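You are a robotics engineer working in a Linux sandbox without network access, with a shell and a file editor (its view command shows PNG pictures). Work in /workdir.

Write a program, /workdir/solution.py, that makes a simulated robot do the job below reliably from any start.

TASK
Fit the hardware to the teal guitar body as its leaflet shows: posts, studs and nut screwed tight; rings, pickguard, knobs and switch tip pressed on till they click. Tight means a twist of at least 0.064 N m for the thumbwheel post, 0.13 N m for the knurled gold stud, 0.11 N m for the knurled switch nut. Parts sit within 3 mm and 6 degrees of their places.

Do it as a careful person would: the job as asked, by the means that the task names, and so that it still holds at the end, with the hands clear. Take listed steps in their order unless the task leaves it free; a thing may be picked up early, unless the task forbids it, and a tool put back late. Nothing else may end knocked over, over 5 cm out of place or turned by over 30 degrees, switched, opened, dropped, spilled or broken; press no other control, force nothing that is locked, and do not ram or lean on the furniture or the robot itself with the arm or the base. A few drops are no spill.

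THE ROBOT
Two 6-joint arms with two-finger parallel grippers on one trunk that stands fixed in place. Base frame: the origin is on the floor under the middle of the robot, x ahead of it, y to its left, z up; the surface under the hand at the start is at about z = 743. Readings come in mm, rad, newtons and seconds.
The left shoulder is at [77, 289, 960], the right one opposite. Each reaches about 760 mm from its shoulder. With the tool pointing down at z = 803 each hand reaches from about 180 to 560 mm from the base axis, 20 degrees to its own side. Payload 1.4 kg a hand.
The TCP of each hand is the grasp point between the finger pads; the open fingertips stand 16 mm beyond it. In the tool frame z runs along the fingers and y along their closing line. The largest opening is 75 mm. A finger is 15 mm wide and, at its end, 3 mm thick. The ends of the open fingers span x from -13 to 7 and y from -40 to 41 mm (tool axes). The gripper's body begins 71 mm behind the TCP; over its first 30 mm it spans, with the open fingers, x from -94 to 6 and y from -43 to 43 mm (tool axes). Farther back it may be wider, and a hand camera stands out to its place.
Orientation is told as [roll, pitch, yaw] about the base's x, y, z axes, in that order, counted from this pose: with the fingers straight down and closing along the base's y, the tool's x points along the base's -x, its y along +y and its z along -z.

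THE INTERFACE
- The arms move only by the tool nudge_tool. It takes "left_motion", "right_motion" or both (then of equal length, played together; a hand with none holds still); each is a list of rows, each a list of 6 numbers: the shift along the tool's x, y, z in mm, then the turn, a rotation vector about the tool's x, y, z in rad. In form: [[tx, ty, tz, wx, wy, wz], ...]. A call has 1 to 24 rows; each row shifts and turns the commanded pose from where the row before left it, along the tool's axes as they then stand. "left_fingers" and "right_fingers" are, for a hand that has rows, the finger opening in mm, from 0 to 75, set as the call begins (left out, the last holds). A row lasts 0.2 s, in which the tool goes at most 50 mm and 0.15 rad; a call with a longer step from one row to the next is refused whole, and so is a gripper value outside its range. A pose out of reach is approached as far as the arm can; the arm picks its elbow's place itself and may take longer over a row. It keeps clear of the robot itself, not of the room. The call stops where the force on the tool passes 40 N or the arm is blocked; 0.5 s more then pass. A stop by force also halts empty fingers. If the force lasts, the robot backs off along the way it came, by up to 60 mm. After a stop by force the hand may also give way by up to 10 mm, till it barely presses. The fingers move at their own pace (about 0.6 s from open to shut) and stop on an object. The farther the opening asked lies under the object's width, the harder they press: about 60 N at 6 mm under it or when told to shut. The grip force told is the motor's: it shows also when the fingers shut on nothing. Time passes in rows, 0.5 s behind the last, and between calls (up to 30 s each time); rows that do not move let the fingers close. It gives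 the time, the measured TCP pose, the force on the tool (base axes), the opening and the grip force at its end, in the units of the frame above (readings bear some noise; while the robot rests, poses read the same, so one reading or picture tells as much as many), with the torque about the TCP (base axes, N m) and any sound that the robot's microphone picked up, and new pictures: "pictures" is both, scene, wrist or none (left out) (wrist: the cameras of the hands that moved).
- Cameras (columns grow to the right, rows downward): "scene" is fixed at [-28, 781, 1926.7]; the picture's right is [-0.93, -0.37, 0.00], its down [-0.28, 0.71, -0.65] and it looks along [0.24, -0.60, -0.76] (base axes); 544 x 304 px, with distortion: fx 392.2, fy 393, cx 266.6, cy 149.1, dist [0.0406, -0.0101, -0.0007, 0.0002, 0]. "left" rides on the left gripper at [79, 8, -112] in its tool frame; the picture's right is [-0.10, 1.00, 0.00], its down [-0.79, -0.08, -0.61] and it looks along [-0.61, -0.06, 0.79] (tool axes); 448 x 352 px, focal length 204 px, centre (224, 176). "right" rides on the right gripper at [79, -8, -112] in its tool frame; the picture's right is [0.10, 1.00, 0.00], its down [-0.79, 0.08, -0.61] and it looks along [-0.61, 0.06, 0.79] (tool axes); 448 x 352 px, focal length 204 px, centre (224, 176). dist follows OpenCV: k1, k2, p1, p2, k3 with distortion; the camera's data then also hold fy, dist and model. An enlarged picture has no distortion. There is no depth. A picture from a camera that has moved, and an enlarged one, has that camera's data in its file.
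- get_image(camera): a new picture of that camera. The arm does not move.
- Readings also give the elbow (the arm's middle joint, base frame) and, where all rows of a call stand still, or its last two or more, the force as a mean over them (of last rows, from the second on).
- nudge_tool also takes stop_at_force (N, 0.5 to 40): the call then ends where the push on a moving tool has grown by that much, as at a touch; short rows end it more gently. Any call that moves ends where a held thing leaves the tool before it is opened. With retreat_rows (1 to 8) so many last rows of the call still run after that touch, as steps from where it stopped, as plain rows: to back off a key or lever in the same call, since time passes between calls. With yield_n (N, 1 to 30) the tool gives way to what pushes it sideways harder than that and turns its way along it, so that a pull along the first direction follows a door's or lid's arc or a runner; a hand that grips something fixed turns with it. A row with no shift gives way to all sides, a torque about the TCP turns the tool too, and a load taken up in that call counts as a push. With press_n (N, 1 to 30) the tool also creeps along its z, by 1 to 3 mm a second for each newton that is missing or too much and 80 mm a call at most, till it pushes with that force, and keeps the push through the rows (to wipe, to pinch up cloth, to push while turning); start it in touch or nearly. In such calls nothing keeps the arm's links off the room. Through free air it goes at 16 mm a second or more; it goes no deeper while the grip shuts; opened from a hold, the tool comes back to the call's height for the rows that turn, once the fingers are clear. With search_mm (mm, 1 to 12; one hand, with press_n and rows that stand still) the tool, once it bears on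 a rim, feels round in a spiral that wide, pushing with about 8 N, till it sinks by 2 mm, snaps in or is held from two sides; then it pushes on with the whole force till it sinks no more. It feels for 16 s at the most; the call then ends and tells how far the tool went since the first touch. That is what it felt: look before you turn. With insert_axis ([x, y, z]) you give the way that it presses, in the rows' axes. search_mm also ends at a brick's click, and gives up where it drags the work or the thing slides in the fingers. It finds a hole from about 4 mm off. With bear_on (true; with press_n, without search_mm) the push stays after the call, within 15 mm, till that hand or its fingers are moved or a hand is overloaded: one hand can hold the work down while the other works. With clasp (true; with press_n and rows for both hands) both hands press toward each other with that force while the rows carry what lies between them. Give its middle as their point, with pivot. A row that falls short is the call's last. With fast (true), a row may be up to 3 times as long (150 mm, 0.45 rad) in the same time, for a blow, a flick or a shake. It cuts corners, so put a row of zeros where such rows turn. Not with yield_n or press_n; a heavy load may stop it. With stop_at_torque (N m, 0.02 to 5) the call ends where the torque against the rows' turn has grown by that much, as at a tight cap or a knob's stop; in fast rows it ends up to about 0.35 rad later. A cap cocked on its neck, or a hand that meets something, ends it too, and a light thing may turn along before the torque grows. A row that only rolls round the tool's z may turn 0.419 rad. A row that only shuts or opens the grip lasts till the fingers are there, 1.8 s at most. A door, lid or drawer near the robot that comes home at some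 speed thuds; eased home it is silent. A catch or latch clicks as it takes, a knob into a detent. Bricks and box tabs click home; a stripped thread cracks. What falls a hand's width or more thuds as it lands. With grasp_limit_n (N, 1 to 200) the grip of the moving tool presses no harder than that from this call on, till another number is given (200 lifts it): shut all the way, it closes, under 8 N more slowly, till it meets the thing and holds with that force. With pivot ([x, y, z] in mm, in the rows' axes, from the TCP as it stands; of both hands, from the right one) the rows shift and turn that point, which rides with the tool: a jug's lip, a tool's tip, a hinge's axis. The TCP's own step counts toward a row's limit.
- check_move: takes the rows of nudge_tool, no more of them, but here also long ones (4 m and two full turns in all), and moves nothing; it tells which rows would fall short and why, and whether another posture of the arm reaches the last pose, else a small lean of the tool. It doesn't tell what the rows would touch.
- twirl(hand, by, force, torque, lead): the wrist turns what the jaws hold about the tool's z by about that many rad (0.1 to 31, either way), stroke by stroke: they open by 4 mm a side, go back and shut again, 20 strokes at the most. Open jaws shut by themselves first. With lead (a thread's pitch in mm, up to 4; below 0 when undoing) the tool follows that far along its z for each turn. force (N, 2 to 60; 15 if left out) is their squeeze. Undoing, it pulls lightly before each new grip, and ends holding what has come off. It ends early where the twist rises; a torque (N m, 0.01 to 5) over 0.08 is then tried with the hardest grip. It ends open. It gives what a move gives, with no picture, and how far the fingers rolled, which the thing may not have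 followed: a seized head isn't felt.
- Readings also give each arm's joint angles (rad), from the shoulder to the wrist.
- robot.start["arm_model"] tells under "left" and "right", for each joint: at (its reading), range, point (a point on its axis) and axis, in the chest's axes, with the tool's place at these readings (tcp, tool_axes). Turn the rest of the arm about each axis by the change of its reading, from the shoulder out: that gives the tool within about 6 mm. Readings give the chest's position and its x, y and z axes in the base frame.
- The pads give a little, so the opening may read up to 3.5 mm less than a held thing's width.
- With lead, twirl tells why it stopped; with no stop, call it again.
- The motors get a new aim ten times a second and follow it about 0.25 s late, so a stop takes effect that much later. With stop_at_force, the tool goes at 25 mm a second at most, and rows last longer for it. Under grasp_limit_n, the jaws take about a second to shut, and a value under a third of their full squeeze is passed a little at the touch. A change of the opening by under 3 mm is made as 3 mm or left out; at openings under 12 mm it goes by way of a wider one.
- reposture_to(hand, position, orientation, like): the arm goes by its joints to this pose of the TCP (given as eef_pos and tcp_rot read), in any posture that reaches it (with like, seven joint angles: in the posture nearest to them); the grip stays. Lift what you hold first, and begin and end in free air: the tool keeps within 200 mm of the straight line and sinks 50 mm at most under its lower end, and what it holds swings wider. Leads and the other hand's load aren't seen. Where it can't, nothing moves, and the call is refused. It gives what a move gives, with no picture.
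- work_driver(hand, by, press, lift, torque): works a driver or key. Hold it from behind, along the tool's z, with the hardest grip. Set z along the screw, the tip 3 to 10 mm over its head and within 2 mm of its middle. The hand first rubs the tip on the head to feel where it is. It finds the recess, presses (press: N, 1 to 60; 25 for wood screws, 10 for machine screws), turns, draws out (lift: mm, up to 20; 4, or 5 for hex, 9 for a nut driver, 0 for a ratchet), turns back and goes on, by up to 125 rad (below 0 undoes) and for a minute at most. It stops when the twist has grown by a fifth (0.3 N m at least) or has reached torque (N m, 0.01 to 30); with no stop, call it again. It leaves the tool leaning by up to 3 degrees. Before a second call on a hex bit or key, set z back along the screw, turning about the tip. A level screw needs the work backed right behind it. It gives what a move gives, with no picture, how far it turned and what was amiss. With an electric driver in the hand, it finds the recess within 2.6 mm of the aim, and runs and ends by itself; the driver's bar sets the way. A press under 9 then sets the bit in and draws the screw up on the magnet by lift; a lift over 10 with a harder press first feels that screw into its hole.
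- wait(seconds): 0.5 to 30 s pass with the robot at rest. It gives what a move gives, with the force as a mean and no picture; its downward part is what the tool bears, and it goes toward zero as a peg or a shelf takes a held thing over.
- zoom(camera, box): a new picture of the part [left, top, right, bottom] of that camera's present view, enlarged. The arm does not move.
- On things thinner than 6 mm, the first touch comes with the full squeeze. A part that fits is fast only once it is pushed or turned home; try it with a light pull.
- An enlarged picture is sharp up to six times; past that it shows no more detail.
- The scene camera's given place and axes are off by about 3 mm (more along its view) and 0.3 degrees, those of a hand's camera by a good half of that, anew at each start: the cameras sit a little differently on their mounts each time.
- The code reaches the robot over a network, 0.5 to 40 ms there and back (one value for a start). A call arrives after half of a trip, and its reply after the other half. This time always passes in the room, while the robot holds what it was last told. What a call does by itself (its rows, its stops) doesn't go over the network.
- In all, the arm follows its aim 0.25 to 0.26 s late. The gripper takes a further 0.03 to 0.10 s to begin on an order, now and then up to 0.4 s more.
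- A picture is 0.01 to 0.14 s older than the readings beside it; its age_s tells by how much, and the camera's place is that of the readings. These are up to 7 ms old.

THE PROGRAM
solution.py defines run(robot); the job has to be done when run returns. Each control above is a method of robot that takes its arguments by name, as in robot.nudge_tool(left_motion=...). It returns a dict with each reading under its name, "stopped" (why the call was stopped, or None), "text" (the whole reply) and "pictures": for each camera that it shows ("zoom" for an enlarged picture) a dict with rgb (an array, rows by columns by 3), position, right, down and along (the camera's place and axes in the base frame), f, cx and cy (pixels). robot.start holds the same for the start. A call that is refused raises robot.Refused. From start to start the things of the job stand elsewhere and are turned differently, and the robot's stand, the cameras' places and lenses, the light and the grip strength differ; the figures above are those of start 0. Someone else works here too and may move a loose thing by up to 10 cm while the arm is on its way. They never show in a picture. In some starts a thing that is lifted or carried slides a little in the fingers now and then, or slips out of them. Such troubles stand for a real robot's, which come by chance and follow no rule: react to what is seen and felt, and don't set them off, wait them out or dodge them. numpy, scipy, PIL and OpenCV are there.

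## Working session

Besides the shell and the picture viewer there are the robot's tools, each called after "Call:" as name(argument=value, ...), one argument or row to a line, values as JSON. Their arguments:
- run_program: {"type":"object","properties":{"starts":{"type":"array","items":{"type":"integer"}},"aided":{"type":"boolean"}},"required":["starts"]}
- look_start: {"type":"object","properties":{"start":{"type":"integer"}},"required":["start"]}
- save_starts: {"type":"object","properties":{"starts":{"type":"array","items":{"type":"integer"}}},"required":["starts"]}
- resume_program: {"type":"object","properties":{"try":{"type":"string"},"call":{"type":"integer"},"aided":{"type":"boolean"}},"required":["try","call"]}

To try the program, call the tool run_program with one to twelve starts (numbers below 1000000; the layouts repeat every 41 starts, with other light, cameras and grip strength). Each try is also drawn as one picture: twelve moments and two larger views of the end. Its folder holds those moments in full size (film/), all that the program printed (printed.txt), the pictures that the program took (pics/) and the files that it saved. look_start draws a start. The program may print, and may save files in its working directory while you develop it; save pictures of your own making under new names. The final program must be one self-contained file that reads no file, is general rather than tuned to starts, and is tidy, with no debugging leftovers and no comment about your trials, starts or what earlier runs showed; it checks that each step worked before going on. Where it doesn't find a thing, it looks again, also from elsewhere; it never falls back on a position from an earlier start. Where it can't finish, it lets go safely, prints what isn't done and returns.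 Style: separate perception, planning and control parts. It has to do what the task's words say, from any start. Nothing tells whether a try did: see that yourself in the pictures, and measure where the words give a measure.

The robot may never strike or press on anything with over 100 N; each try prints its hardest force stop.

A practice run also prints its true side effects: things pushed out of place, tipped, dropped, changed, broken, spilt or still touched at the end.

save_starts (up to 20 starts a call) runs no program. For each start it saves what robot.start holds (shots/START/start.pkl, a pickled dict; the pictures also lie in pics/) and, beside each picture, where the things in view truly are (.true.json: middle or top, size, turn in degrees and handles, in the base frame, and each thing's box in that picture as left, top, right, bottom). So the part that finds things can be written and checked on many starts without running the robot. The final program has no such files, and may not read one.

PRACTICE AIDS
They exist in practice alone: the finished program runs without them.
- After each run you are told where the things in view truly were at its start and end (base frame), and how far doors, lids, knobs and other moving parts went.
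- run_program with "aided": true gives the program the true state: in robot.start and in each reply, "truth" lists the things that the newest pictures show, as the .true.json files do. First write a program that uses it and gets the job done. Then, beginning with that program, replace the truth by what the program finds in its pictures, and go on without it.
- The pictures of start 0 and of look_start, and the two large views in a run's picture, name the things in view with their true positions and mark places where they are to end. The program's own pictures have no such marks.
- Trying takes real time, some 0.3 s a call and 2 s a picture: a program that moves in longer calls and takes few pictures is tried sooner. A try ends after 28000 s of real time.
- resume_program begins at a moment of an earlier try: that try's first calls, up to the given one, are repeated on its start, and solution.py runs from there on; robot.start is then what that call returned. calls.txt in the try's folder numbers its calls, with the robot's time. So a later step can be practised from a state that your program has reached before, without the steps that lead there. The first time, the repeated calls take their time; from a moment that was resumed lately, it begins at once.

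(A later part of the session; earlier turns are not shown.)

```bash
cd /workdir; cat src/70_survey.py; cat src/37_parts.py
```

```text
# =====================================================================================================
# CONTROL 2: moving about the bench, and looking it over
# =====================================================================================================

class Robot:
    """Both arms and the bench. One arm works at a time, while the other is parked."""

    def __init__(self, robot):
        self.arms = self.left, self.right = [Arm(robot, side) for side in ("left", "right")]
        self.bench = None

    def travel(self, arm, goal, opening=None):
        for other in self.arms:
            if other is not arm:
                self.park(other)
        self.move(arm, goal, opening)

    def park(self, arm):
        beside_body = -310 if self.bench is None else np.clip(self.bench.body[1, 3] - 260, -480, -310)
        pose = hand_pose([270, 450 if arm is self.left else beside_body, 980])
        if length(origin(arm.tool) - origin(pose)) > 30:
            self.move(arm, pose)

    def move(self, arm, goal, opening=None):
        if arm.adrift:
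            arm.synchronise()
        relief = Relief(np.full(GRID_SIZE, BODY_LEVEL)) if self.bench is None else self.bench.relief(arm.held)
        load = np.zeros((0, 3)) if arm.held is None else apply(arm.grip, arm.held.kind.shape.corners)
        widest = max(arm.opening, opening or 0)
        arm.follow(route(arm, goal, relief, load, widest, 30 if arm.held is None else 22), opening, rest=2)
        arm.synchronise()


class Surveyor:
    """Finds the body, the errors of the arms and the parts."""

    CALIBRATION_VIEWS = [(0, 0, 290, 0, 0.1), (40, 40, 190, -1.4, 0), (-40, -50, 190, -0.7, 0.4),
                         (-40, 40, 180, 0, -0.2), (30, -30, 250, 0.7, 0.4), (0, 30, 190, 1.4, 0)]

    def __init__(self, robot):
        self.robot = robot
        self.views = {arm: [] for arm in robot.arms}
        self.overviews = 0

    def note_view(self, arm, sighting, picture):
        self.views[arm].append((arm.links, inverse(sighting.pose) @ picture.camera))
        body, errors = fit_arms(self.views)
        for each in errors:
            each.errors = errors[each]
        return body

    def first_sight(self):
        for arm, eye in ((self.robot.right, (250, -170, 1110)), (self.robot.left, (250, 60, 1110)),
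                         (self.robot.right, (350, -220, 1130))):
            self.robot.travel(arm, viewpoint(arm, np.array(eye), 0, 0.05))
            picture = arm.picture()
            sighting = find_body(picture)
            if sighting.support > 0.55:
                return self.note_view(arm, sighting, picture)
        raise Trouble("the guitar body is not to be seen")

    def calibrate(self):
        for arm in self.robot.arms:
            arm.mount = fit_mount(arm.picture_of(apply(arm.tool, fingers_shape(75).edges[:, :3]), 6), arm.mount, arm.opening)
        body = self.first_sight()
        for arm, along in ((self.robot.right, -20), (self.robot.left, -130)):
            for x, y, distance, roll, tilt in self.CALIBRATION_VIEWS:
                middle = apply(body, [along + x, y, 0])
                yaw = np.arctan2(*(middle - arm.base)[1::-1]) + roll
                eye = apply(hand_pose(middle, yaw, tilt), distance * VIEWING_LINE)
                self.robot.travel(arm, viewpoint(arm, eye, yaw, tilt))
                picture = arm.picture((VIEW[0] / 2, 0), 1.3)
                sighting = match_body(body, picture, 40)
                if sighting.support < 0.55:
                    sighting = find_body(picture)
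                say(arm.side, 'cal', sighting.support, origin(sighting.pose) - origin(body))  #D
                if sighting.support > 0.55:
                    body = self.note_view(arm, sighting, picture)
            if len(self.views[arm]) < 3:
                raise Trouble(f"the {arm.side} camera does not see the body")
        self.robot.bench = Bench(body)

    def overview(self, relief=None):
        """Pictures of the table on both sides of the body, each time from somewhat other places."""
        robot, bench = self.robot, self.robot.bench
        x, y = bench.body[:2, 3] + [(0, 0), (35, -30), (-25, 35)][self.overviews % 3]
        self.overviews += 1
        pictures = []
        for arm, *eye, yaw, tilt in [(robot.left, x, y + 230, 1.5, 0.1), (robot.left, x - 20, y + 420, 0, 0.25),
                                     (robot.left, x, y + 600, -1.5, 0.1), (robot.left, 200, y + 420, 0, 0),
                                     (robot.right, x, y - 130, -1.5, 0.1), (robot.right, x - 20, y - 300, 0, 0.25),
                                     (robot.right, 200, y - 300, 0, 0)]:
            robot.travel(arm, viewpoint(arm, np.r_[eye, bench.table + 350], yaw, tilt, relief), 75)
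            pictures.append(arm.panorama())
            keep('survey', pictures[-1], G=bench.body, side=arm.side)  #D
        return pictures

    def look_over(self):
        pictures = self.overview()
        self.robot.bench.take_stock(pictures)
        self.robot.bench.chart(pictures)

    def face(self, place, distance, roll=0.0):
        """Bring the nearer camera to where it has a place well in view; return its arm."""
        arm = nearest_of(self.robot.arms, place)
        self.robot.travel(arm, facing(arm, place, distance, roll, self.robot.bench.relief()), 75)
        return arm

    def look_at_body(self):
        bench = self.robot.bench
        picture = self.face(apply(bench.body, -30 * X), 330).picture()
        sighting = match_body(bench.body, picture, 40)
        if sighting.support < 0.45:
            sighting = find_body(picture)
        say('body again', sighting.support, six(inverse(bench.body) @ sighting.pose))  #D
        if sighting.support > 0.45:
            bench.move_body(upright(sighting.pose))

    def check_on(self, part):
        """See whether a part is still where it was; if it is not, look for it."""
        if part.pose is not None:
            with suppress(Trouble):
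                return sight_part(self.face(part.middle, 230), self.robot.bench, part, 18, least=0.55)
            self.robot.bench.doubts.append((part.kind, part.middle))
            del part.misses[-1:]
        self.look_for(part)

    def look_for(self, part):
        """Find a part again: first round the place where it was, from several sides, then all over the bench."""
        bench, pictures = self.robot.bench, []
        place, part.pose = None if part.pose is None else np.r_[part.middle[:2], bench.table], None
        for distance, roll, least in () if place is None else ((330, 0, 0.7), (400, 1.3, 0.65), (400, -1.3, 0.6)):
            with suppress(Trouble):
                pictures.append(self.face(place, distance, roll).panorama())
                keep('again', pictures[-1], G=bench.body)  #D
                bench.take_stock(pictures, least, on_body=True)
            if part.pose is not None:
                return
        pictures += self.overview(bench.relief())
        for each in bench.parts:
            if each.seat is None and not each.fast:
                each.pose = None
        bench.take_stock(pictures, on_body=True)
        bench.chart(pictures)
        if part.pose is None:
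            raise Trouble(f"a {part.kind.name} is nowhere to be seen")
# =====================================================================================================
# PERCEPTION 3: finding the parts
# =====================================================================================================

# For each colour, its range in redness, blueness and brightness (logarithms, against the table's green).
COLOUR_RANGES = np.array([
    [(-0.08, 0.08), (-0.14, 0.09), (-1.5, 0.6)], [(0.20, 0.37), (-0.17, 0.07), (-0.3, 2)],
    [(0.33, 0.53), (-2.0, -0.42), (-1.3, 2)], [(0.54, 2.0), (-2.0, -0.35), (-1.3, 2)],
    [(0.15, 0.34), (0.04, 0.30), (-4, -0.45)], [(0.15, 0.33), (0.05, 0.30), (-0.1, 2)],
    [(-3, -0.12), (0.10, 2), (-2, 2)]], np.float32)
COLOUR_BLUR = np.array([0.05, 0.08, 0.25], np.float32)


class Palette:
    """Tells colours apart in one picture, whose cast and exposure it takes from the green table."""

    def __init__(self, picture):
        shades = self.shades(picture.pyramid[2].reshape(-1, 3))
        green = (np.abs(shades[:, :2] + [0.2, 0.24]) < [0.11, 0.15]).all(1)
        usual = np.array([-0.18, -0.23, np.log(125)], np.float32)
        self.green = np.median(shades[green], axis=0) if green.mean() > 0.06 else usual

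    @staticmethod
    def shades(rgb):
        return np.concatenate([chroma(rgb), np.log(np.float32(rgb[..., 1:2]) + 8)], -1)

    def __call__(self, rgb):
        """How well each pixel goes with each colour, from 0 to 1."""
        shades = (self.shades(rgb) - self.green)[..., None, :]
        beyond = (shades - np.clip(shades, COLOUR_RANGES[..., 0], COLOUR_RANGES[..., 1])) / COLOUR_BLUR
        likeness = np.exp(-(beyond ** 2).sum(-1))
        likeness[..., CREAM] = np.maximum(likeness[..., CREAM], 0.8 * (rgb[..., :2].min(-1) > 235))
        return likeness


class Find:
    """A part as seen in a picture; form tells how well its edges agree, merit how well both edges and colours do."""

    def __init__(self, kind, sighting, picture, palette, screens=()):
        self.kind, self.pose, self.support = kind, sighting.pose, sighting.support
        self.middle = apply(self.pose, kind.shape.middle)
        spots, colours = kind.shape.patches_from(self.pose, picture.eye, [*screens, *picture.hand])
        shown = picture.shows(spots)
        share = sighting.seen / max(kind.shape.outline_from(self.pose, picture.eye)[2].sum(), 1)
        self.hue = 0.72
        if shown.sum() > 2:
            likeness = palette(sample(picture.smooth, picture.project(spots[shown])))
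            self.hue = likeness[np.arange(len(likeness)), colours[shown]].mean()
        self.evidence, outline = sighting.evidence(picture.eye)
        self.form = min(self.support, 0.55 + self.evidence / outline) * min(0.5 + share / 1.6, 1)
        self.merit = self.form * (0.55 + 0.45 * min(self.hue / 0.8, 1))


def resting(kind, place, yaw=0.0, tipped=0.0):
    """The pose of a part that rests on a level surface, its middle over a place on it."""
    pose = turn(Z * yaw) @ turn(Y * tipped)
    return shift(place - np.r_[apply(pose, kind.shape.middle)[:2], apply(pose, kind.shape.corners)[:, 2].min()]) @ pose


def locate(kind, guesses, picture, palette, reach, loose, screens=(), tries=1):
    """The best fit of a part from guesses that may be off by reach (mm) across the view."""
    shape = kind.shape
    middle = apply(guesses[0], shape.middle)
    if picture.depth(middle) < 40:
        return Find(kind, Sighting(guesses[0]), picture, palette)
    grain = 0.35 + shape.radius / 55
    coarse, fine = (picture.toward(middle, shape.radius + reach + 4, per_px) for per_px in (grain, grain / 2))
    field, colours = EdgeField(coarse, 1), palette(coarse.rgb)
    slid = sorted((field.slide(shape, guess, screens, reach, colours) for guess in guesses), key=lambda s: -s[0])
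    finds = []
    for _, guess in slid[:tries]:
        sighting = fit(shape, guess, [fine], screens, loose, (6, 3, 2))
        if picture.f / picture.depth(middle) > 2.5 / grain:
            sharp = fit(shape, sighting.pose, [picture], screens, loose, (4, 3), anchor=guess)
            sighting.pose = sharp.pose
        finds.append(Find(kind, sighting, picture, palette, screens))
    return max(finds, key=lambda find: find.merit)


def variations(kind, pose, yaws=(), leans=()):
    """A pose, and others turned about the vertical or leaning all ways."""
    middle = apply(pose, kind.shape.middle)
    turns = [Z * yaw * sign for yaw in yaws for sign in (-1, 1) if kind.folds or lean(pose) > 0.2]
    turns += [np.r_[way, 0] for angle in leans for way in circle(angle, sides=8)]
    return [pose] + [turn_about(middle, vector) @ pose for vector in turns]


def clearly_better(find, other):
    return find.evidence > other.evidence + 0.12 * abs(other.evidence) + 2


def at_rest(find, picture, level, screens, tipped):
    """The best fit, in the direction of a find, of the same part resting on a level, tipped by an angle."""
    kind = find.kind
    rise = apply(resting(kind, 0 * Z, 0, tipped), kind.shape.middle)[2]
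    place = picture.on_level(picture.project(find.middle), level + rise) - Z * rise
    count = 2 if kind.folds and tipped else 20 if 0 < tipped < 3 else 1
    yaws = np.arctan2(-find.pose[0, 1], find.pose[1, 1]) + np.arange(count) * 2 * np.pi / count
    guesses = [resting(kind, place, yaw, tipped) for yaw in yaws]
    return locate(kind, guesses, picture, Palette(picture), 10, (3, 0.1 if tipped else (0.015, 0.015, 0.1)), screens, 2)


def best_attitude(find, picture, level, screens):
    """A part is taken to rest on the level, and much as it was found, unless the picture clearly tells otherwise."""
    angles = sorted([0, *find.kind.lying], key=lambda tipped: abs(tipped - lean(find.pose)))
    usual, *others = [at_rest(find, picture, level, screens, tipped) for tipped in angles]
    say('  attitude', [(round(lean(r.pose), 1), round(r.support, 2), round(max(r.evidence, -999))) for r in (find, usual, *others)])  #D
    for rival in (max(others, key=lambda each: each.evidence, default=usual), find):
        usual = rival if clearly_better(rival, usual) else usual
    return usual


def stencil(kind, pose, per_px):
    """A part's shadow from above as a filter that answers 1 to its colour within and none around."""
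    size = 2 * int((kind.shape.radius + 8) / per_px) + 1
    mask = np.zeros((size, size), np.uint8)
    for solid in kind.shape.solids:
        corners = apply(pose, solid.corners)[:, :2] * [1, -1] / per_px + size // 2
        cv2.fillConvexPoly(mask, cv2.convexHull(np.int32(corners.round())), 1)
    if kind.shape.bore and lean(pose) < 0.1:
        cv2.circle(mask, (size // 2,) * 2, int(kind.shape.bore / per_px), 0, -1)
    rim = cv2.dilate(mask, None, iterations=3) - cv2.dilate(mask, None)
    return np.float32(mask / mask.sum() - 0.7 * rim / rim.sum())


def likely_places(kind, view, paint, allowed, level, tipped):
    """Poses at which the view from above has a patch of paint with a part's outline."""
    per_px = (view.eye[2] - level) / view.f
    steps = 1 if not (kind.folds or tipped) else 12 if not kind.folds else 32
    yaws = (np.arange(steps) * 2 * np.pi / steps)[:steps // (kind.folds or 1)]
    scores = np.array([cv2.filter2D(paint, -1, stencil(kind, resting(kind, 0 * Z, yaw, tipped), per_px)) for yaw in yaws])
    best, poses = np.float32(scores.max(0) * allowed), []
    rise = apply(resting(kind, 0 * Z, 0, tipped), kind.shape.middle)[2] * 1.2
    ways = (0, np.pi) if kind.folds and 0 < tipped < 3 else (0,)
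    for _ in range(8):
        _, score, _, (column, row) = cv2.minMaxLoc(best)
        if score < 0.27:
            break
        place = view.on_level([column + 0.5, row + 0.5], level + rise) - Z * rise
        poses += [resting(kind, place, yaws[scores[:, row, column].argmax()] + way, tipped) for way in ways]
        cv2.circle(best, (column, row), int(0.75 * kind.shape.radius / per_px + 3), 0, -1)
    return poses


def search_on(host, kind, picture):
    """The best fit of a part that stands on another one, from which only its edges may tell it."""
    guess = resting(kind, np.r_[host.middle[:2], host.corners[:, 2].max()])
    view = picture.from_above(origin(guess), host.kind.shape.radius + kind.shape.radius, 0.6)
    pose = EdgeField(view, 1).slide(kind.shape, guess, (), host.kind.shape.radius)[1]
    return locate(kind, [pose], picture, Palette(picture), 3, ((6, 6, 0.3), 0.015))


def search(kinds, picture, level, wanted, screens=(), toppled=False):
    """All that looks like one of these parts on a level; wanted tells for places on it whether to look there."""
    palette = Palette(picture)
    corners = picture.on_level([(0, 0), (1, 0), (0, 1), (1, 1)] * picture.size, level)
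    corners = np.clip(corners, [100, -900, level], [950, 900, level])
    view = picture.from_above((corners.min(0) + corners.max(0)) / 2, np.ptp(corners, axis=0)[:2] / 2 + 10, 2.0)
    colours = palette(view.rgb)
    allowed = view.filled & wanted(view.on_level(np.dstack(np.meshgrid(*map(np.arange, view.size))), level))
    strange = (1 - colours[..., [GREEN, TEAL]].max(-1)) * view.without(screens)
    finds = []
    for kind in kinds:
        paint = np.float32(np.maximum(colours[..., kind.colours].max(-1), 0.8 * toppled * strange) * view.filled)
        for tipped in [0, *kind.lying] if toppled else [0]:
            for pose in likely_places(kind, view, paint, allowed, level, tipped):
                guesses = variations(kind, pose, (0.06, 0.12, 0.2) if kind.folds else (0.25, 0.5, np.pi / 2, np.pi),
                                     (0.3, 0.6) if toppled and not tipped else ())
                if kind is PICKGUARD:
                    guesses += [shift(unit(picture.eye - origin(pose)) * 15) @ guess for guess in guesses]
                finds.append(locate(kind, guesses, picture, palette, 5 + kind.shape.radius / 6,
                                    ((6, 6, 2), 0.2 if toppled else (0.015, 0.015, 0.2)), screens, 1 + toppled))
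    return [find for find in finds if find.merit > 0.42]
```

```bash
cd /workdir; grep -n "friction" src/20_models.py src/80_skills.py | head; cat src/50_planning.py | head -c 29000
```

```text
src/20_models.py:192:    hooks: the places by which it is drawn along. friction: the push (N) that it takes to slide it to its rest.
src/20_models.py:196:                 pinches=(), lying=(), hooks=((0, 0),), friction=0.0):
src/20_models.py:198:        self.entries, self.rest, self.clicks, self.torque, self.friction = entries, rest, clicks, torque, friction
src/20_models.py:237:TIP = Kind("switch tip", tip_shape(), 0, around(10.5), 4.0, [13.0], 8.0, clicks=True, lying=[90], friction=3.5)
src/80_skills.py:5:WRIST_DRAG = 0.2     # N m that the wrist's friction may add to the torque that it tells
src/80_skills.py:222:                    self.rub(seat, level, self.kind.friction + 2.5 * (rubs - 1))
# =====================================================================================================
# PLANNING: which hand takes a part how, where it is put down on the way, and the paths between
# =====================================================================================================

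PAD = np.array([-0.3, 0, 11.5])     # the middle of a fingertip's pad
FINGERTIP = np.array([(-4.8, 0, 16.3), (5.0, 0, 16.3)])
CORNER_LEAD = (-0.2, 0, 0.2, 0.8), (-2, 0, 3, 4.5)    # by tilt: a thin part is held by the fingertips' lower corner
PICK_GAP, RELEASE_GAP = 5.0, 2.5    # between each open finger and the part
LOWEST_WAY = BODY_LEVEL - 25        # things that are not charted may be so high
MOVE_COST, DRAG_COST = 4.0, 8.0     # of putting a part down and taking it again, and of sliding it along
FAR = 450.0                         # from an arm's base: a part beyond this may be hard to reach
TIPPING_COST = 16.0                 # of setting it on an edge and letting it tip over
VIEWING_LINE = np.array([0.3, 0, -0.954])    # in the tool's axes: to the camera, from what it sees best
SIGHT_POINT = np.array([(59.0, 0, -81)])     # on the camera's line of sight to the fingertips
HAND_BALLS = np.array([(-42.0, 0, -72), (111, 0, -128), (0, -20, 14), (0, 20, 14)])    # which the robot keeps off itself
TRUNK_CORNER, TRUNK_ROOM = np.array([113, 426, 822]), np.array([127, 51, 50, 50])
SHOULDER_BALL, SHOULDER_ROOM = np.array([41, 297, 1000]), 155
EASY_ELBOW, STRETCHED_ELBOW = 0.53, 0.38    # the straightest that the elbow may be for fine work, and at all


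def points_on(solid, pitch):
    """Points on a solid's surface, about a pitch apart."""
    shares = np.array([(i, j, 24 - i - j) for i in range(25) for j in range(25 - i)]) / 24
    points = np.vstack([solid.corners, *(shares @ solid.corners[ConvexHull(solid.corners).simplices])])
    spaced = np.unique(np.rint(points / pitch), axis=0, return_index=True)[1]
    return points[np.union1d(spaced, np.arange(len(solid.corners)))]


FINGER_POINTS = np.vstack([points_on(FINGERS[1][0], 7), points_on(FINGERS[1][1], 25)])
TIP_POINTS = np.array([point for point in points_on(FINGERS[1][0], 1.6) if point[2] > 2])
BULK_POINTS = np.vstack([points_on(solid, 40) for solid in (
    PALM, Solid([(x, y, z) for x in (-90, 4) for y in (-42, 42) for z in (-210, -101)]),
    Solid([(79 + x, y, -112 + z) for x, z in ((5, 11), (-13, -3), (3, -23.4), (21, -9.4)) for y in (-25, 25)]))])
WRIST_POINTS = np.array([(x, y, z) for x in (-92, -30, 34) for y in (-33, 33) for z in (42, 106)]
                        + [(x, y, z) for x in (-34, 34) for y in (-45, 45) for z in (-36, 42)], float)


def finger_points(opening, points=FINGER_POINTS):
    one = points + Y * np.minimum(opening, 75)[..., None, None] / 2
    return np.concatenate([one, one * [1, -1, 1]], -2)


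def carried_by(tools, points):
    return points @ np.swapaxes(tools[..., :3, :3], -1, -2) + tools[..., None, :3, 3]


def bulk_points(arm, tools):
    """Points on the hand, its camera and the wrist, for tool poses that are within reach."""
    wrists = joint_frames(arm.base, np.nan_to_num(backward(arm.base, tools)))[3]
    return np.concatenate([carried_by(tools, BULK_POINTS), carried_by(wrists, WRIST_POINTS)], -2)


def tilt_of(tools):
    return np.arctan2(-tools[..., 2, 0], -tools[..., 2, 2])


def own_room(tools):
    """How far (mm) the hand is from where the robot steers it clear of its own trunk and shoulders."""
    balls = carried_by(tools, HAND_BALLS)
    balls[..., 1] = np.abs(balls[..., 1])
    trunk = np.linalg.norm(np.maximum(balls - TRUNK_CORNER, 0), axis=-1) - TRUNK_ROOM
    return np.minimum(trunk.min(-1), np.linalg.norm(balls[..., 0, :] - SHOULDER_BALL, axis=-1) - SHOULDER_ROOM)


def blind(tools):
    """Whether the trunk's edge may hide the fingertips from the hand's camera."""
    return TRUNK[cells(carried_by(tools, SIGHT_POINT)[..., 0, :])]


def elbow_room(arm, tools, straight=EASY_ELBOW):
    """How freely the arm can still move about these poses (rad); a nearly straight elbow counts as a limit."""
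    angles = arm.as_read(backward(arm.base, tools))
    rooms = leeway(angles), (angles[..., 2] - straight) / 2, (own_room(forward(arm.base, angles)) - 5) / 100
    return np.nan_to_num(np.min(rooms, 0), nan=-1.0)


def tightness(arm, tools, opening, relief, straight=EASY_ELBOW):
    """How near each tool pose is to the arm's limits or to other things; infinite where it cannot be taken."""
    room = elbow_room(arm, tools, straight)
    possible = room > 0.03
    cost = 30 * np.maximum(0.3 - room[possible], 0) ** 2
    fingers = carried_by(tools[possible], finger_points(np.broadcast_to(opening, possible.shape)[possible]))
    bulk = bulk_points(arm, tools[possible])
    for points, margin, headroom, penalty in ((fingers, 0, -1.5, np.inf), (fingers, 2, -1.5, 3), (fingers, 6, -1.5, 0.7),
                                              (bulk, 4, 2, np.inf), (bulk, 12, 7, 3), (bulk, 24, 14, 1)):
        cost += np.where(relief.clearance(points, margin) < headroom, penalty, 0)
    costs = np.full(possible.shape, np.inf)
    costs[possible] = cost
    return costs


def pose_costs(arm, tools, opening, relief, pressing=False):
    """How awkward it is to hold a part with the tool in each of these poses, or to press it down there."""
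    tilt, side = tilt_of(tools), np.abs(tools[..., 2, 1])
    sensible = (np.abs(tilt) < 1.4) & (side < 0.9)
    costs = np.where(sensible, 4 * tilt ** 2 + 30 * side ** 2 + 1.5 * blind(tools), np.inf)
    costs[sensible] += tightness(arm, tools[sensible], np.broadcast_to(opening, costs.shape)[sensible], relief)
    if pressing:
        possible = np.isfinite(costs)
        angles = backward(arm.base, tools[possible])
        aims = arm.as_read(angles) + give(arm.base, angles, tools[possible][:, :3, 3], 25)
        costs[possible] += 0.5 * np.clip(5 - np.minimum(own_room(forward(arm.base, aims)), 200 * leeway(aims)), 0, 30)
    return costs


def catches_bed(tools, widths, relief):
    """Whether open fingers that sink till they touch would, as they shut, meet what a thin part lies on."""
    wide, narrow = (relief.clearance(carried_by(tools, finger_points(widths + gaps)), 0) for gaps in (2 * PICK_GAP + 8, -6))
    return wide > narrow + 1.5


def edgewise_grasps(kind):
    """Pinches by its top and bottom for an oblong part that lies on its side."""
    breadth, _, thickness = np.ptp(kind.shape.corners, axis=0)
    place = inverse(resting(kind, 0 * Z, 0, np.pi / 2)) @ shift(Z * max(breadth - 9, breadth / 2 + 2))
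    return [(place @ hand_pose(0 * Z, yaw, tilt) @ shift(-PAD), thickness, 3, True)
            for yaw in (-np.pi / 2, np.pi / 2) for tilt in np.radians(np.arange(-40, 55, 10))]


@cache
def grasps_of(kind):
    """Tool poses in a part's frame, their widths, costs that grow away from its middle, and which are pinches."""
    grasps = []
    for k, (x, y, yaw, width) in enumerate(kind.grips + kind.pinches):
        pinch = k >= len(kind.grips)
        for tilt in np.radians(np.arange(-180, 180, 5 if kind.folds else 4.5)):
            hand = hand_pose(0 * Z, yaw, tilt) @ shift(-PAD)
            height = kind.floor + max(-apply(hand, FINGERTIP)[:, 2].min(), 4)
            if kind.shape.corners[:, 2].max() < kind.floor + 6:
                hand = shift(apply(turn(Z * yaw), X * np.interp(tilt, *CORNER_LEAD))) @ hand
            cost = np.hypot(x, y) / 12 + 5 * (not 6 < width < 60) + 3 * pinch
            grasps.append((shift(x, y, height) @ hand, width, cost, pinch))
    if kind.folds and len(kind.lying):
        grasps += edgewise_grasps(kind)
    return [np.array(column) for column in zip(*grasps)]


def look_alikes(kind, pose):
    """The poses that a part's symmetry makes equal to this one."""
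    if not kind.folds and lean(pose) > 0.05:
        pose = pose @ turn(Z * np.arctan2(pose[2, 1], pose[2, 0]))
    count = kind.folds or 24
    return np.array([pose @ turn(Z * 2 * np.pi * k / count) for k in range(count)])


class Station:
    """A pose of a part; for each arm and grasp, the cost of holding it there and the tool pose that does it."""

    def __init__(self, kind, pose, arms, bench, relief, fitting=False, misses=()):
        grasps, widths, grasp_costs, pinches = grasps_of(kind)
        tools = look_alikes(kind, pose)[:, None] @ grasps
        corners = apply(pose, kind.shape.corners)
        foot = corners[:, 2].min()
        lowest = max(foot + min(kind.floor, 0.8), min(foot, relief.widened(0)[cells(origin(pose))]))
        tools[..., 2, 3] += np.clip(lowest - carried_by(tools, FINGERTIP)[..., 2].min(-1), 0, 3.5)
        openings = widths + 2 * (RELEASE_GAP if fitting else PICK_GAP)
        bed = max(bench.level_at(origin(pose)), min(np.median(relief.widened(0)[cells(corners)]), foot + 4))
        afloat = shift(0, 0, 0 if fitting else max(bed - foot, 0)) @ tools
        costs = np.array([pose_costs(arm, afloat, openings, relief, fitting and kind.clicks) for arm in arms]) + grasp_costs / 2
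        if kind is PLATE and bed > bench.level_at(origin(pose)) + 2:
            costs += 6 * catches_bed(tools, widths, relief)
        for miss in misses:
            apart = inverse(pose @ miss @ shift(PAD)) @ tools @ shift(PAD)
            same_way = np.trace(apart[..., :3, :3], axis1=-2, axis2=-1) > 1 + 2 * np.cos(0.4)
            costs += (np.linalg.norm(apart[..., :3, 3], axis=-1) < 10) * (2 + same_way + 3 * apart[..., 1, 1] ** 4)
        if fitting:
            tilts = tilt_of(tools)
            costs += (4 if kind.torque else 15) * tilts ** 2 + np.where(pinches | (np.abs(tilts) > 1), np.inf, grasp_costs)
        self.pose, self.fitting, self.costs = pose, fitting, costs.min(1)
        self.tools = tools[costs.argmin(1), np.arange(len(grasps))]


class Move:
    """The cheapest way for one arm to take a part from a station to one of some others, given what remains to do there.

    Its grasp is the tool's pose in the part's frame.
    """

    def __init__(self, kind, arms, start, stations, remaining):
        totals = start.costs + np.array([station.costs for station in stations]) + np.reshape(remaining, (-1, 1, 1))
        station, arm, grasp = np.unravel_index(totals.argmin(), totals.shape)
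        self.cost, self.arm, self.width = totals.min(), arms[arm], grasps_of(kind)[1][grasp]
        self.grasp = inverse(start.pose) @ start.tools[arm, grasp]
        self.target, self.last = stations[station].pose, stations[station].fitting
        say('plan', kind.name, 'n', len(stations), 'total', totals.min(), 'pick', start.costs[arm, grasp], 'put', stations[station].costs[arm, grasp], arms[arm].side, 'w', self.width, 'tilt', tilt_of(start.tools[arm, grasp]), tilt_of(stations[station].tools[arm, grasp]), 'side', start.tools[arm, grasp][2, 1], stations[station].tools[arm, grasp][2, 1], 'lean', lean(start.pose), lean(self.target), 'from', origin(start.pose), 'to', station, origin(self.target), 'mins', start.costs.min(1))  #D

    def like(self, other):
        difference = inverse(self.grasp) @ other.grasp
        return self.arm is other.arm and length(rotvec(difference)) < 0.35 and length(origin(difference)) < 25


def resting_poses(bench, part):
    """Poses in which a part might be put down between two moves."""
    kind = part.kind
    ways = [(yaw, 0) for yaw in np.arange(0, 2 * np.pi / (kind.folds or 12), np.pi / 6)]
    if lean(part.pose) > 0.8 and not kind.folds:
        ways += [(yaw, kind.lying[0]) for yaw in np.arange(8) * np.pi / 4 if len(kind.lying)]
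    return [resting(kind, spot, *way) for spot in bench.free_spots(part) for way in ways
            if spot[2] < bench.table + 1 or not way[1]]


def tipping_poses(bench, arm, part):
    """Leaning poses from which a part that is let go falls upright, or else from its back onto its side."""
    corners = part.kind.shape.corners
    roll, pitch = np.arctan(np.ptp(corners[:, :2], axis=0) / np.ptp(corners[:, 2]))    # at which it is in balance
    leans = [Y * roll / 3, X * pitch / 3, Y * (roll - 0.18)]
    if lean(part.pose) > 2.4:
        leans = [X * (pitch - 0.15), Y * (np.pi - roll - 0.25)]
    pivots = [corners[apply(turn(vector), corners)[:, 2].argmin()] for vector in leans]
    spots = [spot for spot in bench.free_spots(part) if spot[2] < bench.table + 1]
    return [resting(part.kind, spot + Z * (4 - pivot[2]), yaw) @ turn_about(pivot, vector)
            for spot in sorted(spots, key=lambda spot: abs(length((spot - arm.base)[:2]) - 360))[:5]
            for yaw in np.arange(8) * np.pi / 4 for pivot, vector in zip(pivots, leans)]


def nearest_of(arms, place):
    return min(arms, key=lambda arm: length(place - arm.base))


def onward_costs(kind, stations, detours):
    """What it costs to bring a part from each station to the first, by further stations if need be."""
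    costs = np.array([station.costs for station in stations])
    stopovers = np.add(detours, MOVE_COST * (2 if kind in (POST, STUD) else 1))
    remaining = np.r_[0, np.full(len(stations) - 1, np.inf)]
    for _ in range(3):
        onward = (costs + remaining[:, None, None]).min(0)
        remaining = np.minimum(remaining, (costs + onward).min((1, 2)) + stopovers)
    return remaining


def next_move(bench, arms, part, goal=None):
    """The first move of the cheapest chain that takes a part to its goal or else out of the way.

    There is none for a part that had better be drawn nearer first.
    """
    kind, relief = part.kind, bench.relief(part)
    start = Station(kind, part.pose, arms, bench, relief, misses=part.misses)
    arm, taking = nearest_of(arms, part.middle), start.costs.min()
    far = length((part.middle - arm.base)[:2]) > FAR
    if np.isinf(taking) or (far and taking > DRAG_COST and taking > DRAG_COST + best_drag(bench, arm, part)[0]):
        return None
    stations = [] if goal is None else [Station(kind, goal, arms, bench, relief, fitting=True)]
    if goal is None or (start.costs + stations[0].costs).min() >= taking + stations[0].costs.min() + MOVE_COST:
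        stations += [Station(kind, pose, arms, bench, relief) for pose in resting_poses(bench, part)]
    detours = [length(origin(station.pose) - part.middle) / 400 for station in stations]
    moves = []
    if stations:
        moves.append(Move(kind, arms, start, stations, detours if goal is None else onward_costs(kind, stations, detours)))
    if not moves or moves[0].cost > taking + TIPPING_COST:
        stations = [Station(kind, pose, arms, bench, relief) for pose in tipping_poses(bench, arm, part)]
        if stations:
            moves.append(Move(kind, arms, start, stations, [TIPPING_COST + 4 * lean(station.pose) for station in stations]))
    return min((move for move in moves if np.isfinite(move.cost)), key=lambda move: move.cost, default=None)


def best_drag(bench, arm, part):
    """How the shut fingertips slide a part nearer or into the open, from behind or else pressing on its top.

    Gives the cost, the tool's first pose in the part's frame, and its way.
    """
    kind, surroundings = part.kind, bench.relief(part)
    corners = part.corners
    foot, top = corners[:, 2].min(), corners[:, 2].max()
    hook = min(apply(part.pose, kind.hooks), key=lambda place: length(place - arm.base))
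    outward, far = np.arctan2(*(hook - arm.base)[1::-1]), length((part.middle - arm.base)[:2]) > FAR
    widest = 2 if far and not part.snags else 8
    hands = np.array([hand_pose(0 * Z, outward, tilt) @ turn(Z * roll)
                      for tilt in np.arange(0.3 * far, 1.15, 0.06) for roll in np.linspace(-1.6, 1.6, 5)])
    tips = carried_by(hands, FINGERTIP)
    hands[:, :3, 3] = np.r_[hook[:2], top] - np.c_[tips.mean(1)[:, :2], tips[..., 2].min(1)]
    afloat = Z * max(bench.level_at(hook) - foot, 0)
    relief = Relief(surroundings.widened(0), kind.shape.placed(shift(afloat) @ part.pose))
    options = []
    for bend in 0.35 * np.arange(-widest, widest + 1):
        inward = apply(turn(Z * (outward + bend)), -X)
        behind = np.arange(0, 42, 3)
        tools = np.array([hands] + [shift(-inward * gap - Z * min(top - foot - 0.5, 6)) @ hands for gap in behind])
        costs = tightness(arm, shift(afloat) @ tools, 0, relief, STRETCHED_ELBOW)
        costs += 2 * hands[:, 2, 2] + np.r_[8, behind / 20][:, None] + (2 if far else 0.5) * abs(bend)
        costs += sum(3 * max(snag @ inward, 0) ** 6 for snag in part.snags)
        worst = np.zeros_like(costs)
        for span in (20, 40, 60) if kind.folds else (20,):
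            worst = np.maximum(worst, tightness(arm, shift(afloat + inward * span) @ tools, 0, surroundings, STRETCHED_ELBOW))
            costs += 2 * (surroundings.clearance(corners + afloat + inward * span, 0) < -5) - 1
            totals = costs + worst
            if widest > 2:
                totals += min(Station(kind, shift(inward * span) @ part.pose, [arm], bench, surroundings).costs.min(), 12) - 6
            gap, hand = np.unravel_index(totals.argmin(), totals.shape)
            options.append((totals.min(), inverse(part.pose) @ tools[gap, hand], inward * (span + 6)))
    cost, start, way = min(options, key=lambda option: option[0]); say('drag', kind.name, cost, way, 'tilt', np.arccos(-start[2, 2]), 'side', start[2, 1], apply(start, FINGERTIP).mean(0))  #D
    return min(options, key=lambda option: option[0])


def handiest(arm, target, relief, fitting):
    """Of the poses that are equal to a target, the one to which the arm best brings the part as it holds it."""
    kind = arm.held.kind
    targets, opening = look_alikes(kind, target), arm.width + 2 * (RELEASE_GAP if fitting else PICK_GAP)
    for rise in (0, 2, 5):
        costs = pose_costs(arm, shift(Z * rise) @ targets @ inverse(arm.grip), opening, relief, fitting and kind.clicks)
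        if np.isfinite(costs.min()):
            return targets[costs.argmin()]
    raise Trouble(f"the {kind.name} cannot be put there as it is held")


def spare_place(bench, arm):
    """Where an arm can best put down the part that it holds: upright if that can be, else as it is held."""
    part, relief = arm.held, bench.relief(arm.held)
    held = arm.tool @ arm.grip
    corners = apply(held, part.kind.shape.corners)
    as_held = [shift(spot - np.r_[corners.mean(0)[:2], corners[:, 2].min()]) @ held for spot in bench.free_spots(part)]
    poses = resting_poses(bench, part) + as_held
    if not poses:
        raise Trouble(f"there is no room to put the {part.kind.name} down")
    costs = [pose_costs(arm, look_alikes(part.kind, pose) @ inverse(arm.grip), arm.width + 2 * PICK_GAP, relief).min()
             + length(origin(pose) - origin(held)) / 400 + 5 * lean(pose) for pose in poses]
    return poses[np.argmin(costs)]


def within_reach(arm, tool, rise):
    """A pose so far over another, or as near to that as the arm reaches."""
    inward = unit(np.r_[(arm.base - origin(tool))[:2], 0])
    poses = np.array([shift(Z * rise + inward * way) @ tool for way in range(60)])
    return poses[np.argmax(np.minimum(elbow_room(arm, poses, STRETCHED_ELBOW), 0))]


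def paced(arm, path, speed):
    """A dense path of angles, cut into rows that are eased in and out; speed is in mm a row."""
    places = forward(arm.base, path)[:, :3, 3]
    steps = np.maximum(np.linalg.norm(np.diff(places, axis=0), axis=1), 300 * np.abs(np.diff(path, axis=0)).max(1))
    along = np.r_[0, np.cumsum(steps + 1e-6)]
    return np.column_stack([np.interp(eased(along[-1] / speed) * along[-1], along, joint) for joint in path.T])


def route(arm, goal, relief, load, opening, speed):
    """Angles that take the tool to a pose: over what is low, and round what is tall."""
    start, end = arm.angles, backward(arm.base, goal)
    if leeway(arm.as_read(end)) < -0.02:
        raise Trouble(f"a pose is out of the {arm.side} arm's reach")
    tucked = [np.r_[angles[0], 0.25, 1.8, 1.09, 0, 0] for angles in (start, (start + end) / 2, end)]
    options = []
    for vias in ([], tucked[1:2], tucked[:1], tucked[2:], tucked[::2]):
        stops = [start, *vias, end]
        tools = forward(arm.base, np.vstack([np.linspace(a, b, 60) for a, b in zip(stops, stops[1:])]))
        points = np.concatenate([carried_by(tools, np.vstack([finger_points(opening), load])), bulk_points(arm, tools)], 1)
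        for margin in (12, 4, 0):
            lift = np.maximum(16 - np.minimum(relief.clearance(points, margin), points[..., 2].min(1) - LOWEST_WAY), 0)
            scrapes = (lift > 200).sum()
            lift[lift > 200] = 0
            lift = np.minimum(np.maximum.accumulate(lift), np.maximum.accumulate(lift[::-1])[::-1])
            window = np.lib.stride_tricks.sliding_window_view
            lift = window(window(np.pad(lift, 16, "edge"), 17).max(1), 17).mean(1)
            raised = tools.copy()
            raised[:, 2, 3] += lift
            path = backward(arm.base, raised)
            if leeway(arm.as_read(path)).min() > -0.15:
                crowded = own_room(forward(arm.base, arm.as_read(path))).min() < 0
                options.append((scrapes * 3 + len(vias) + (12 - margin) / 2 + 2.5 * crowded, len(options), path))
        if options and min(options)[0] <= len(vias):
            break
    if not options:
        raise Trouble(f"the {arm.side} arm has no free way")
    path = min(options)[2]
    legs = [np.linspace(start, path[0], 8), path, np.linspace(path[-1], end, 8)]
    return np.vstack([paced(arm, leg, speed) for leg in legs if np.ptp(leg, axis=0).max() > 1e-4] + [end])


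def first_free(arm, tools, relief):
    """The first of some tool poses that the arm can take with ease, well over the bench."""
    good = (elbow_room(arm, tools) > 0.08) & (tools[:, 2, 3] > BODY_LEVEL + 65) & (tools[:, 0, 3] > 230)
    if relief is not None:
        good &= relief.clearance(np.concatenate([carried_by(tools, finger_points(75)), bulk_points(arm, tools)], 1), 24) > 20
    if not good.any():
        raise Trouble(f"the {arm.side} arm cannot look from there")
    return tools[good.argmax()]


def viewpoint(arm, eye, yaw, tilt, relief=None):
    """The tool pose nearest to a wished place of its camera that the arm can take."""
    changes = sorted(np.random.default_rng(0).normal(size=(600, 5)) * np.linspace(0, 4, 600)[:, None], key=length)
    tools = np.array([hand_pose(eye + 40 * c[:3], yaw + 0.2 * c[3], tilt + 0.08 * c[4]) for c in changes])
    return first_free(arm, tools @ shift(-origin(arm.mount)), relief)


def facing(arm, place, distance, roll, relief):
    """A tool pose from which the camera has a place well in view, from as straight above as can be."""
    changes = sorted(np.random.default_rng(0).normal(size=(900, 5)) * np.linspace(0, 4, 900)[:, None], key=length)
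    outward = np.arctan2(*(place - arm.base)[1::-1])
    tools = np.array([shift(place + np.r_[8 * c[:2], 0]) @ turn(np.r_[0.15 * c[2:4], 0])
                      @ hand_pose(0 * Z, outward + roll + 0.15 * c[4]) for c in changes])
    return first_free(arm, tools @ shift(distance * VIEWING_LINE - origin(arm.mount)), relief)


def finger_room(tools, width, solids, margin=0.5):
    """How far each finger can open from a part (mm) before it comes near one of the solids; below 0 if it has no place."""
    gaps = np.arange(0, 8.5, 0.5)
    points = carried_by(tools[..., None, :, :], finger_points(width + 2 * gaps, TIP_POINTS))
    free = np.ones(points.shape[:-1], bool)
    for solid in solids:
        near = ((points > solid.corners.min(0) - 2 * margin) & (points < solid.corners.max(0) + 2 * margin)).all(-1)
        free[near] &= solid.gap(points[near]) > margin
    return (np.cumprod(free.all(-1), -1).sum(-1) - 1) * 0.5


class Sweep:
    """The widest turn, clockwise from a first yaw of the hand to a last, that an arm can give a part in its thread.

    The fingers stay at least a rise over the height at which they hold the part when it is home, and so far ahead of its axis.
    """

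    def __init__(self, arm, tilt, ahead, rise, bench, part, seat, relief):
        self.arm, self.tilt, self.ahead, self.rise = arm, tilt, ahead, rise
        self.bench, self.kind, self.seat = bench, part.kind, seat
        self.straight, self.width = np.arctan2(*(part.middle - arm.base)[1::-1]), part.kind.grips[0][3]
        yaws = self.straight + np.arange(2.2, -2.2, -0.03)
        tools = np.array([self.pose(yaw) for yaw in yaws])
        tips = seat[2, 3] + self.kind.floor + rise
        solids = [solid for solid in bench.beside(part) if apply(inverse(bench.body), solid.corners)[:, 2].max() > tips]
        gaps, room = finger_room(shift(-Z) @ tools, self.width, solids, 2.8), elbow_room(arm, tools)
        good = (gaps >= 3) & (room > 0.06) & (relief.clearance(bulk_points(arm, tools), 12) > 7)
        run = max((run[good[run]] for run in np.split(np.arange(len(yaws)), np.flatnonzero(~good))), key=len)
        self.worth = 0.0
        if len(run) > 6:
            self.first, self.last, self.opening = yaws[run[0]], yaws[run[-1]], self.width + 2 * gaps[run].min()
            self.worth = (self.first - self.last) * (1 - abs(tilt) - abs(ahead) / 40) * min(0.5 + 2.5 * room[run].mean(), 1)

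    def pose(self, yaw, height=0.0):
        hand = hand_pose(0 * Z, yaw, self.tilt) @ shift(-PAD - X * self.ahead)
        height += self.kind.floor + 0.7 + self.rise - apply(hand, FINGERTIP)[:, 2].min()
        return shift(origin(self.bench.body @ self.seat) + Z * height) @ hand

    @property
    def yaw(self):
        return self.straight + wrap(heading(self.arm.tool @ DOWN) - self.straight)


def best_sweep(arms, rise, bench, part, seat):
    relief = bench.relief(part)
    ways = product(arms, (-0.15, 0, 0.1, 0.2, 0.3, 0.45), (0, 2, -3))
    sweep = max((Sweep(*way, rise, bench, part, seat, relief) for way in ways),
                key=lambda each: each.worth * (1.15 if each.arm.tool[2, 3] < BODY_LEVEL + 120 else 1))
    if not sweep.worth:
        raise Trouble(f"the hands have no room to turn the {part.kind.name}")
    return sweep
```

```bash
cd /workdir/dev; cat pick.py | head -40; RUN=039 python pick.py 420 29:1325 29:1333 29:1380 29:1427 29:1451 29:1467 29:1488 29:1513 2>&1 | tail -12 | cut -c1-200
```

```text
"""pick.py W run:n[:R] ... : nearest kept picture at or before call n; R = half-size mm (0 = whole)"""
from spy import *; from plot import *
W=int(sys.argv[1]);ims=[];lab=[];C={}
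for a in sys.argv[2:]:
    run,n,*R=a.split(':');run=run if '_' in run else os.environ['RUN']+'_start'+run
    D=C.setdefault(run,None) or load(f'/workdir/runs/{run}/pics.pkl');C[run]=D
    d=[d for d in D if d['n']<=int(n) and (R==['0'] or 'kind' in d)][-1];p=unpack(d['pic']);it=[]
    if 'kind' in d:
        sh=KINDS[d['kind']].shape;r=float(R[0]) if R else sh.radius*1.1+9;it=[(sh,d['pose'])]
        if r: p=p.toward(apply(d['pose'],sh.middle),r,2*r/W)
    elif d['tag']=='body': it=[(BODY,d['pose'])]
    ims.append(draw(p,[] if os.environ.get('RAW') else it,k=W/p.size[0]));lab.append('%s:%d'%(run.split('start')[1],d['n']))
save(ims,max(1,min(len(ims),1500//W)),labels=lab)
```

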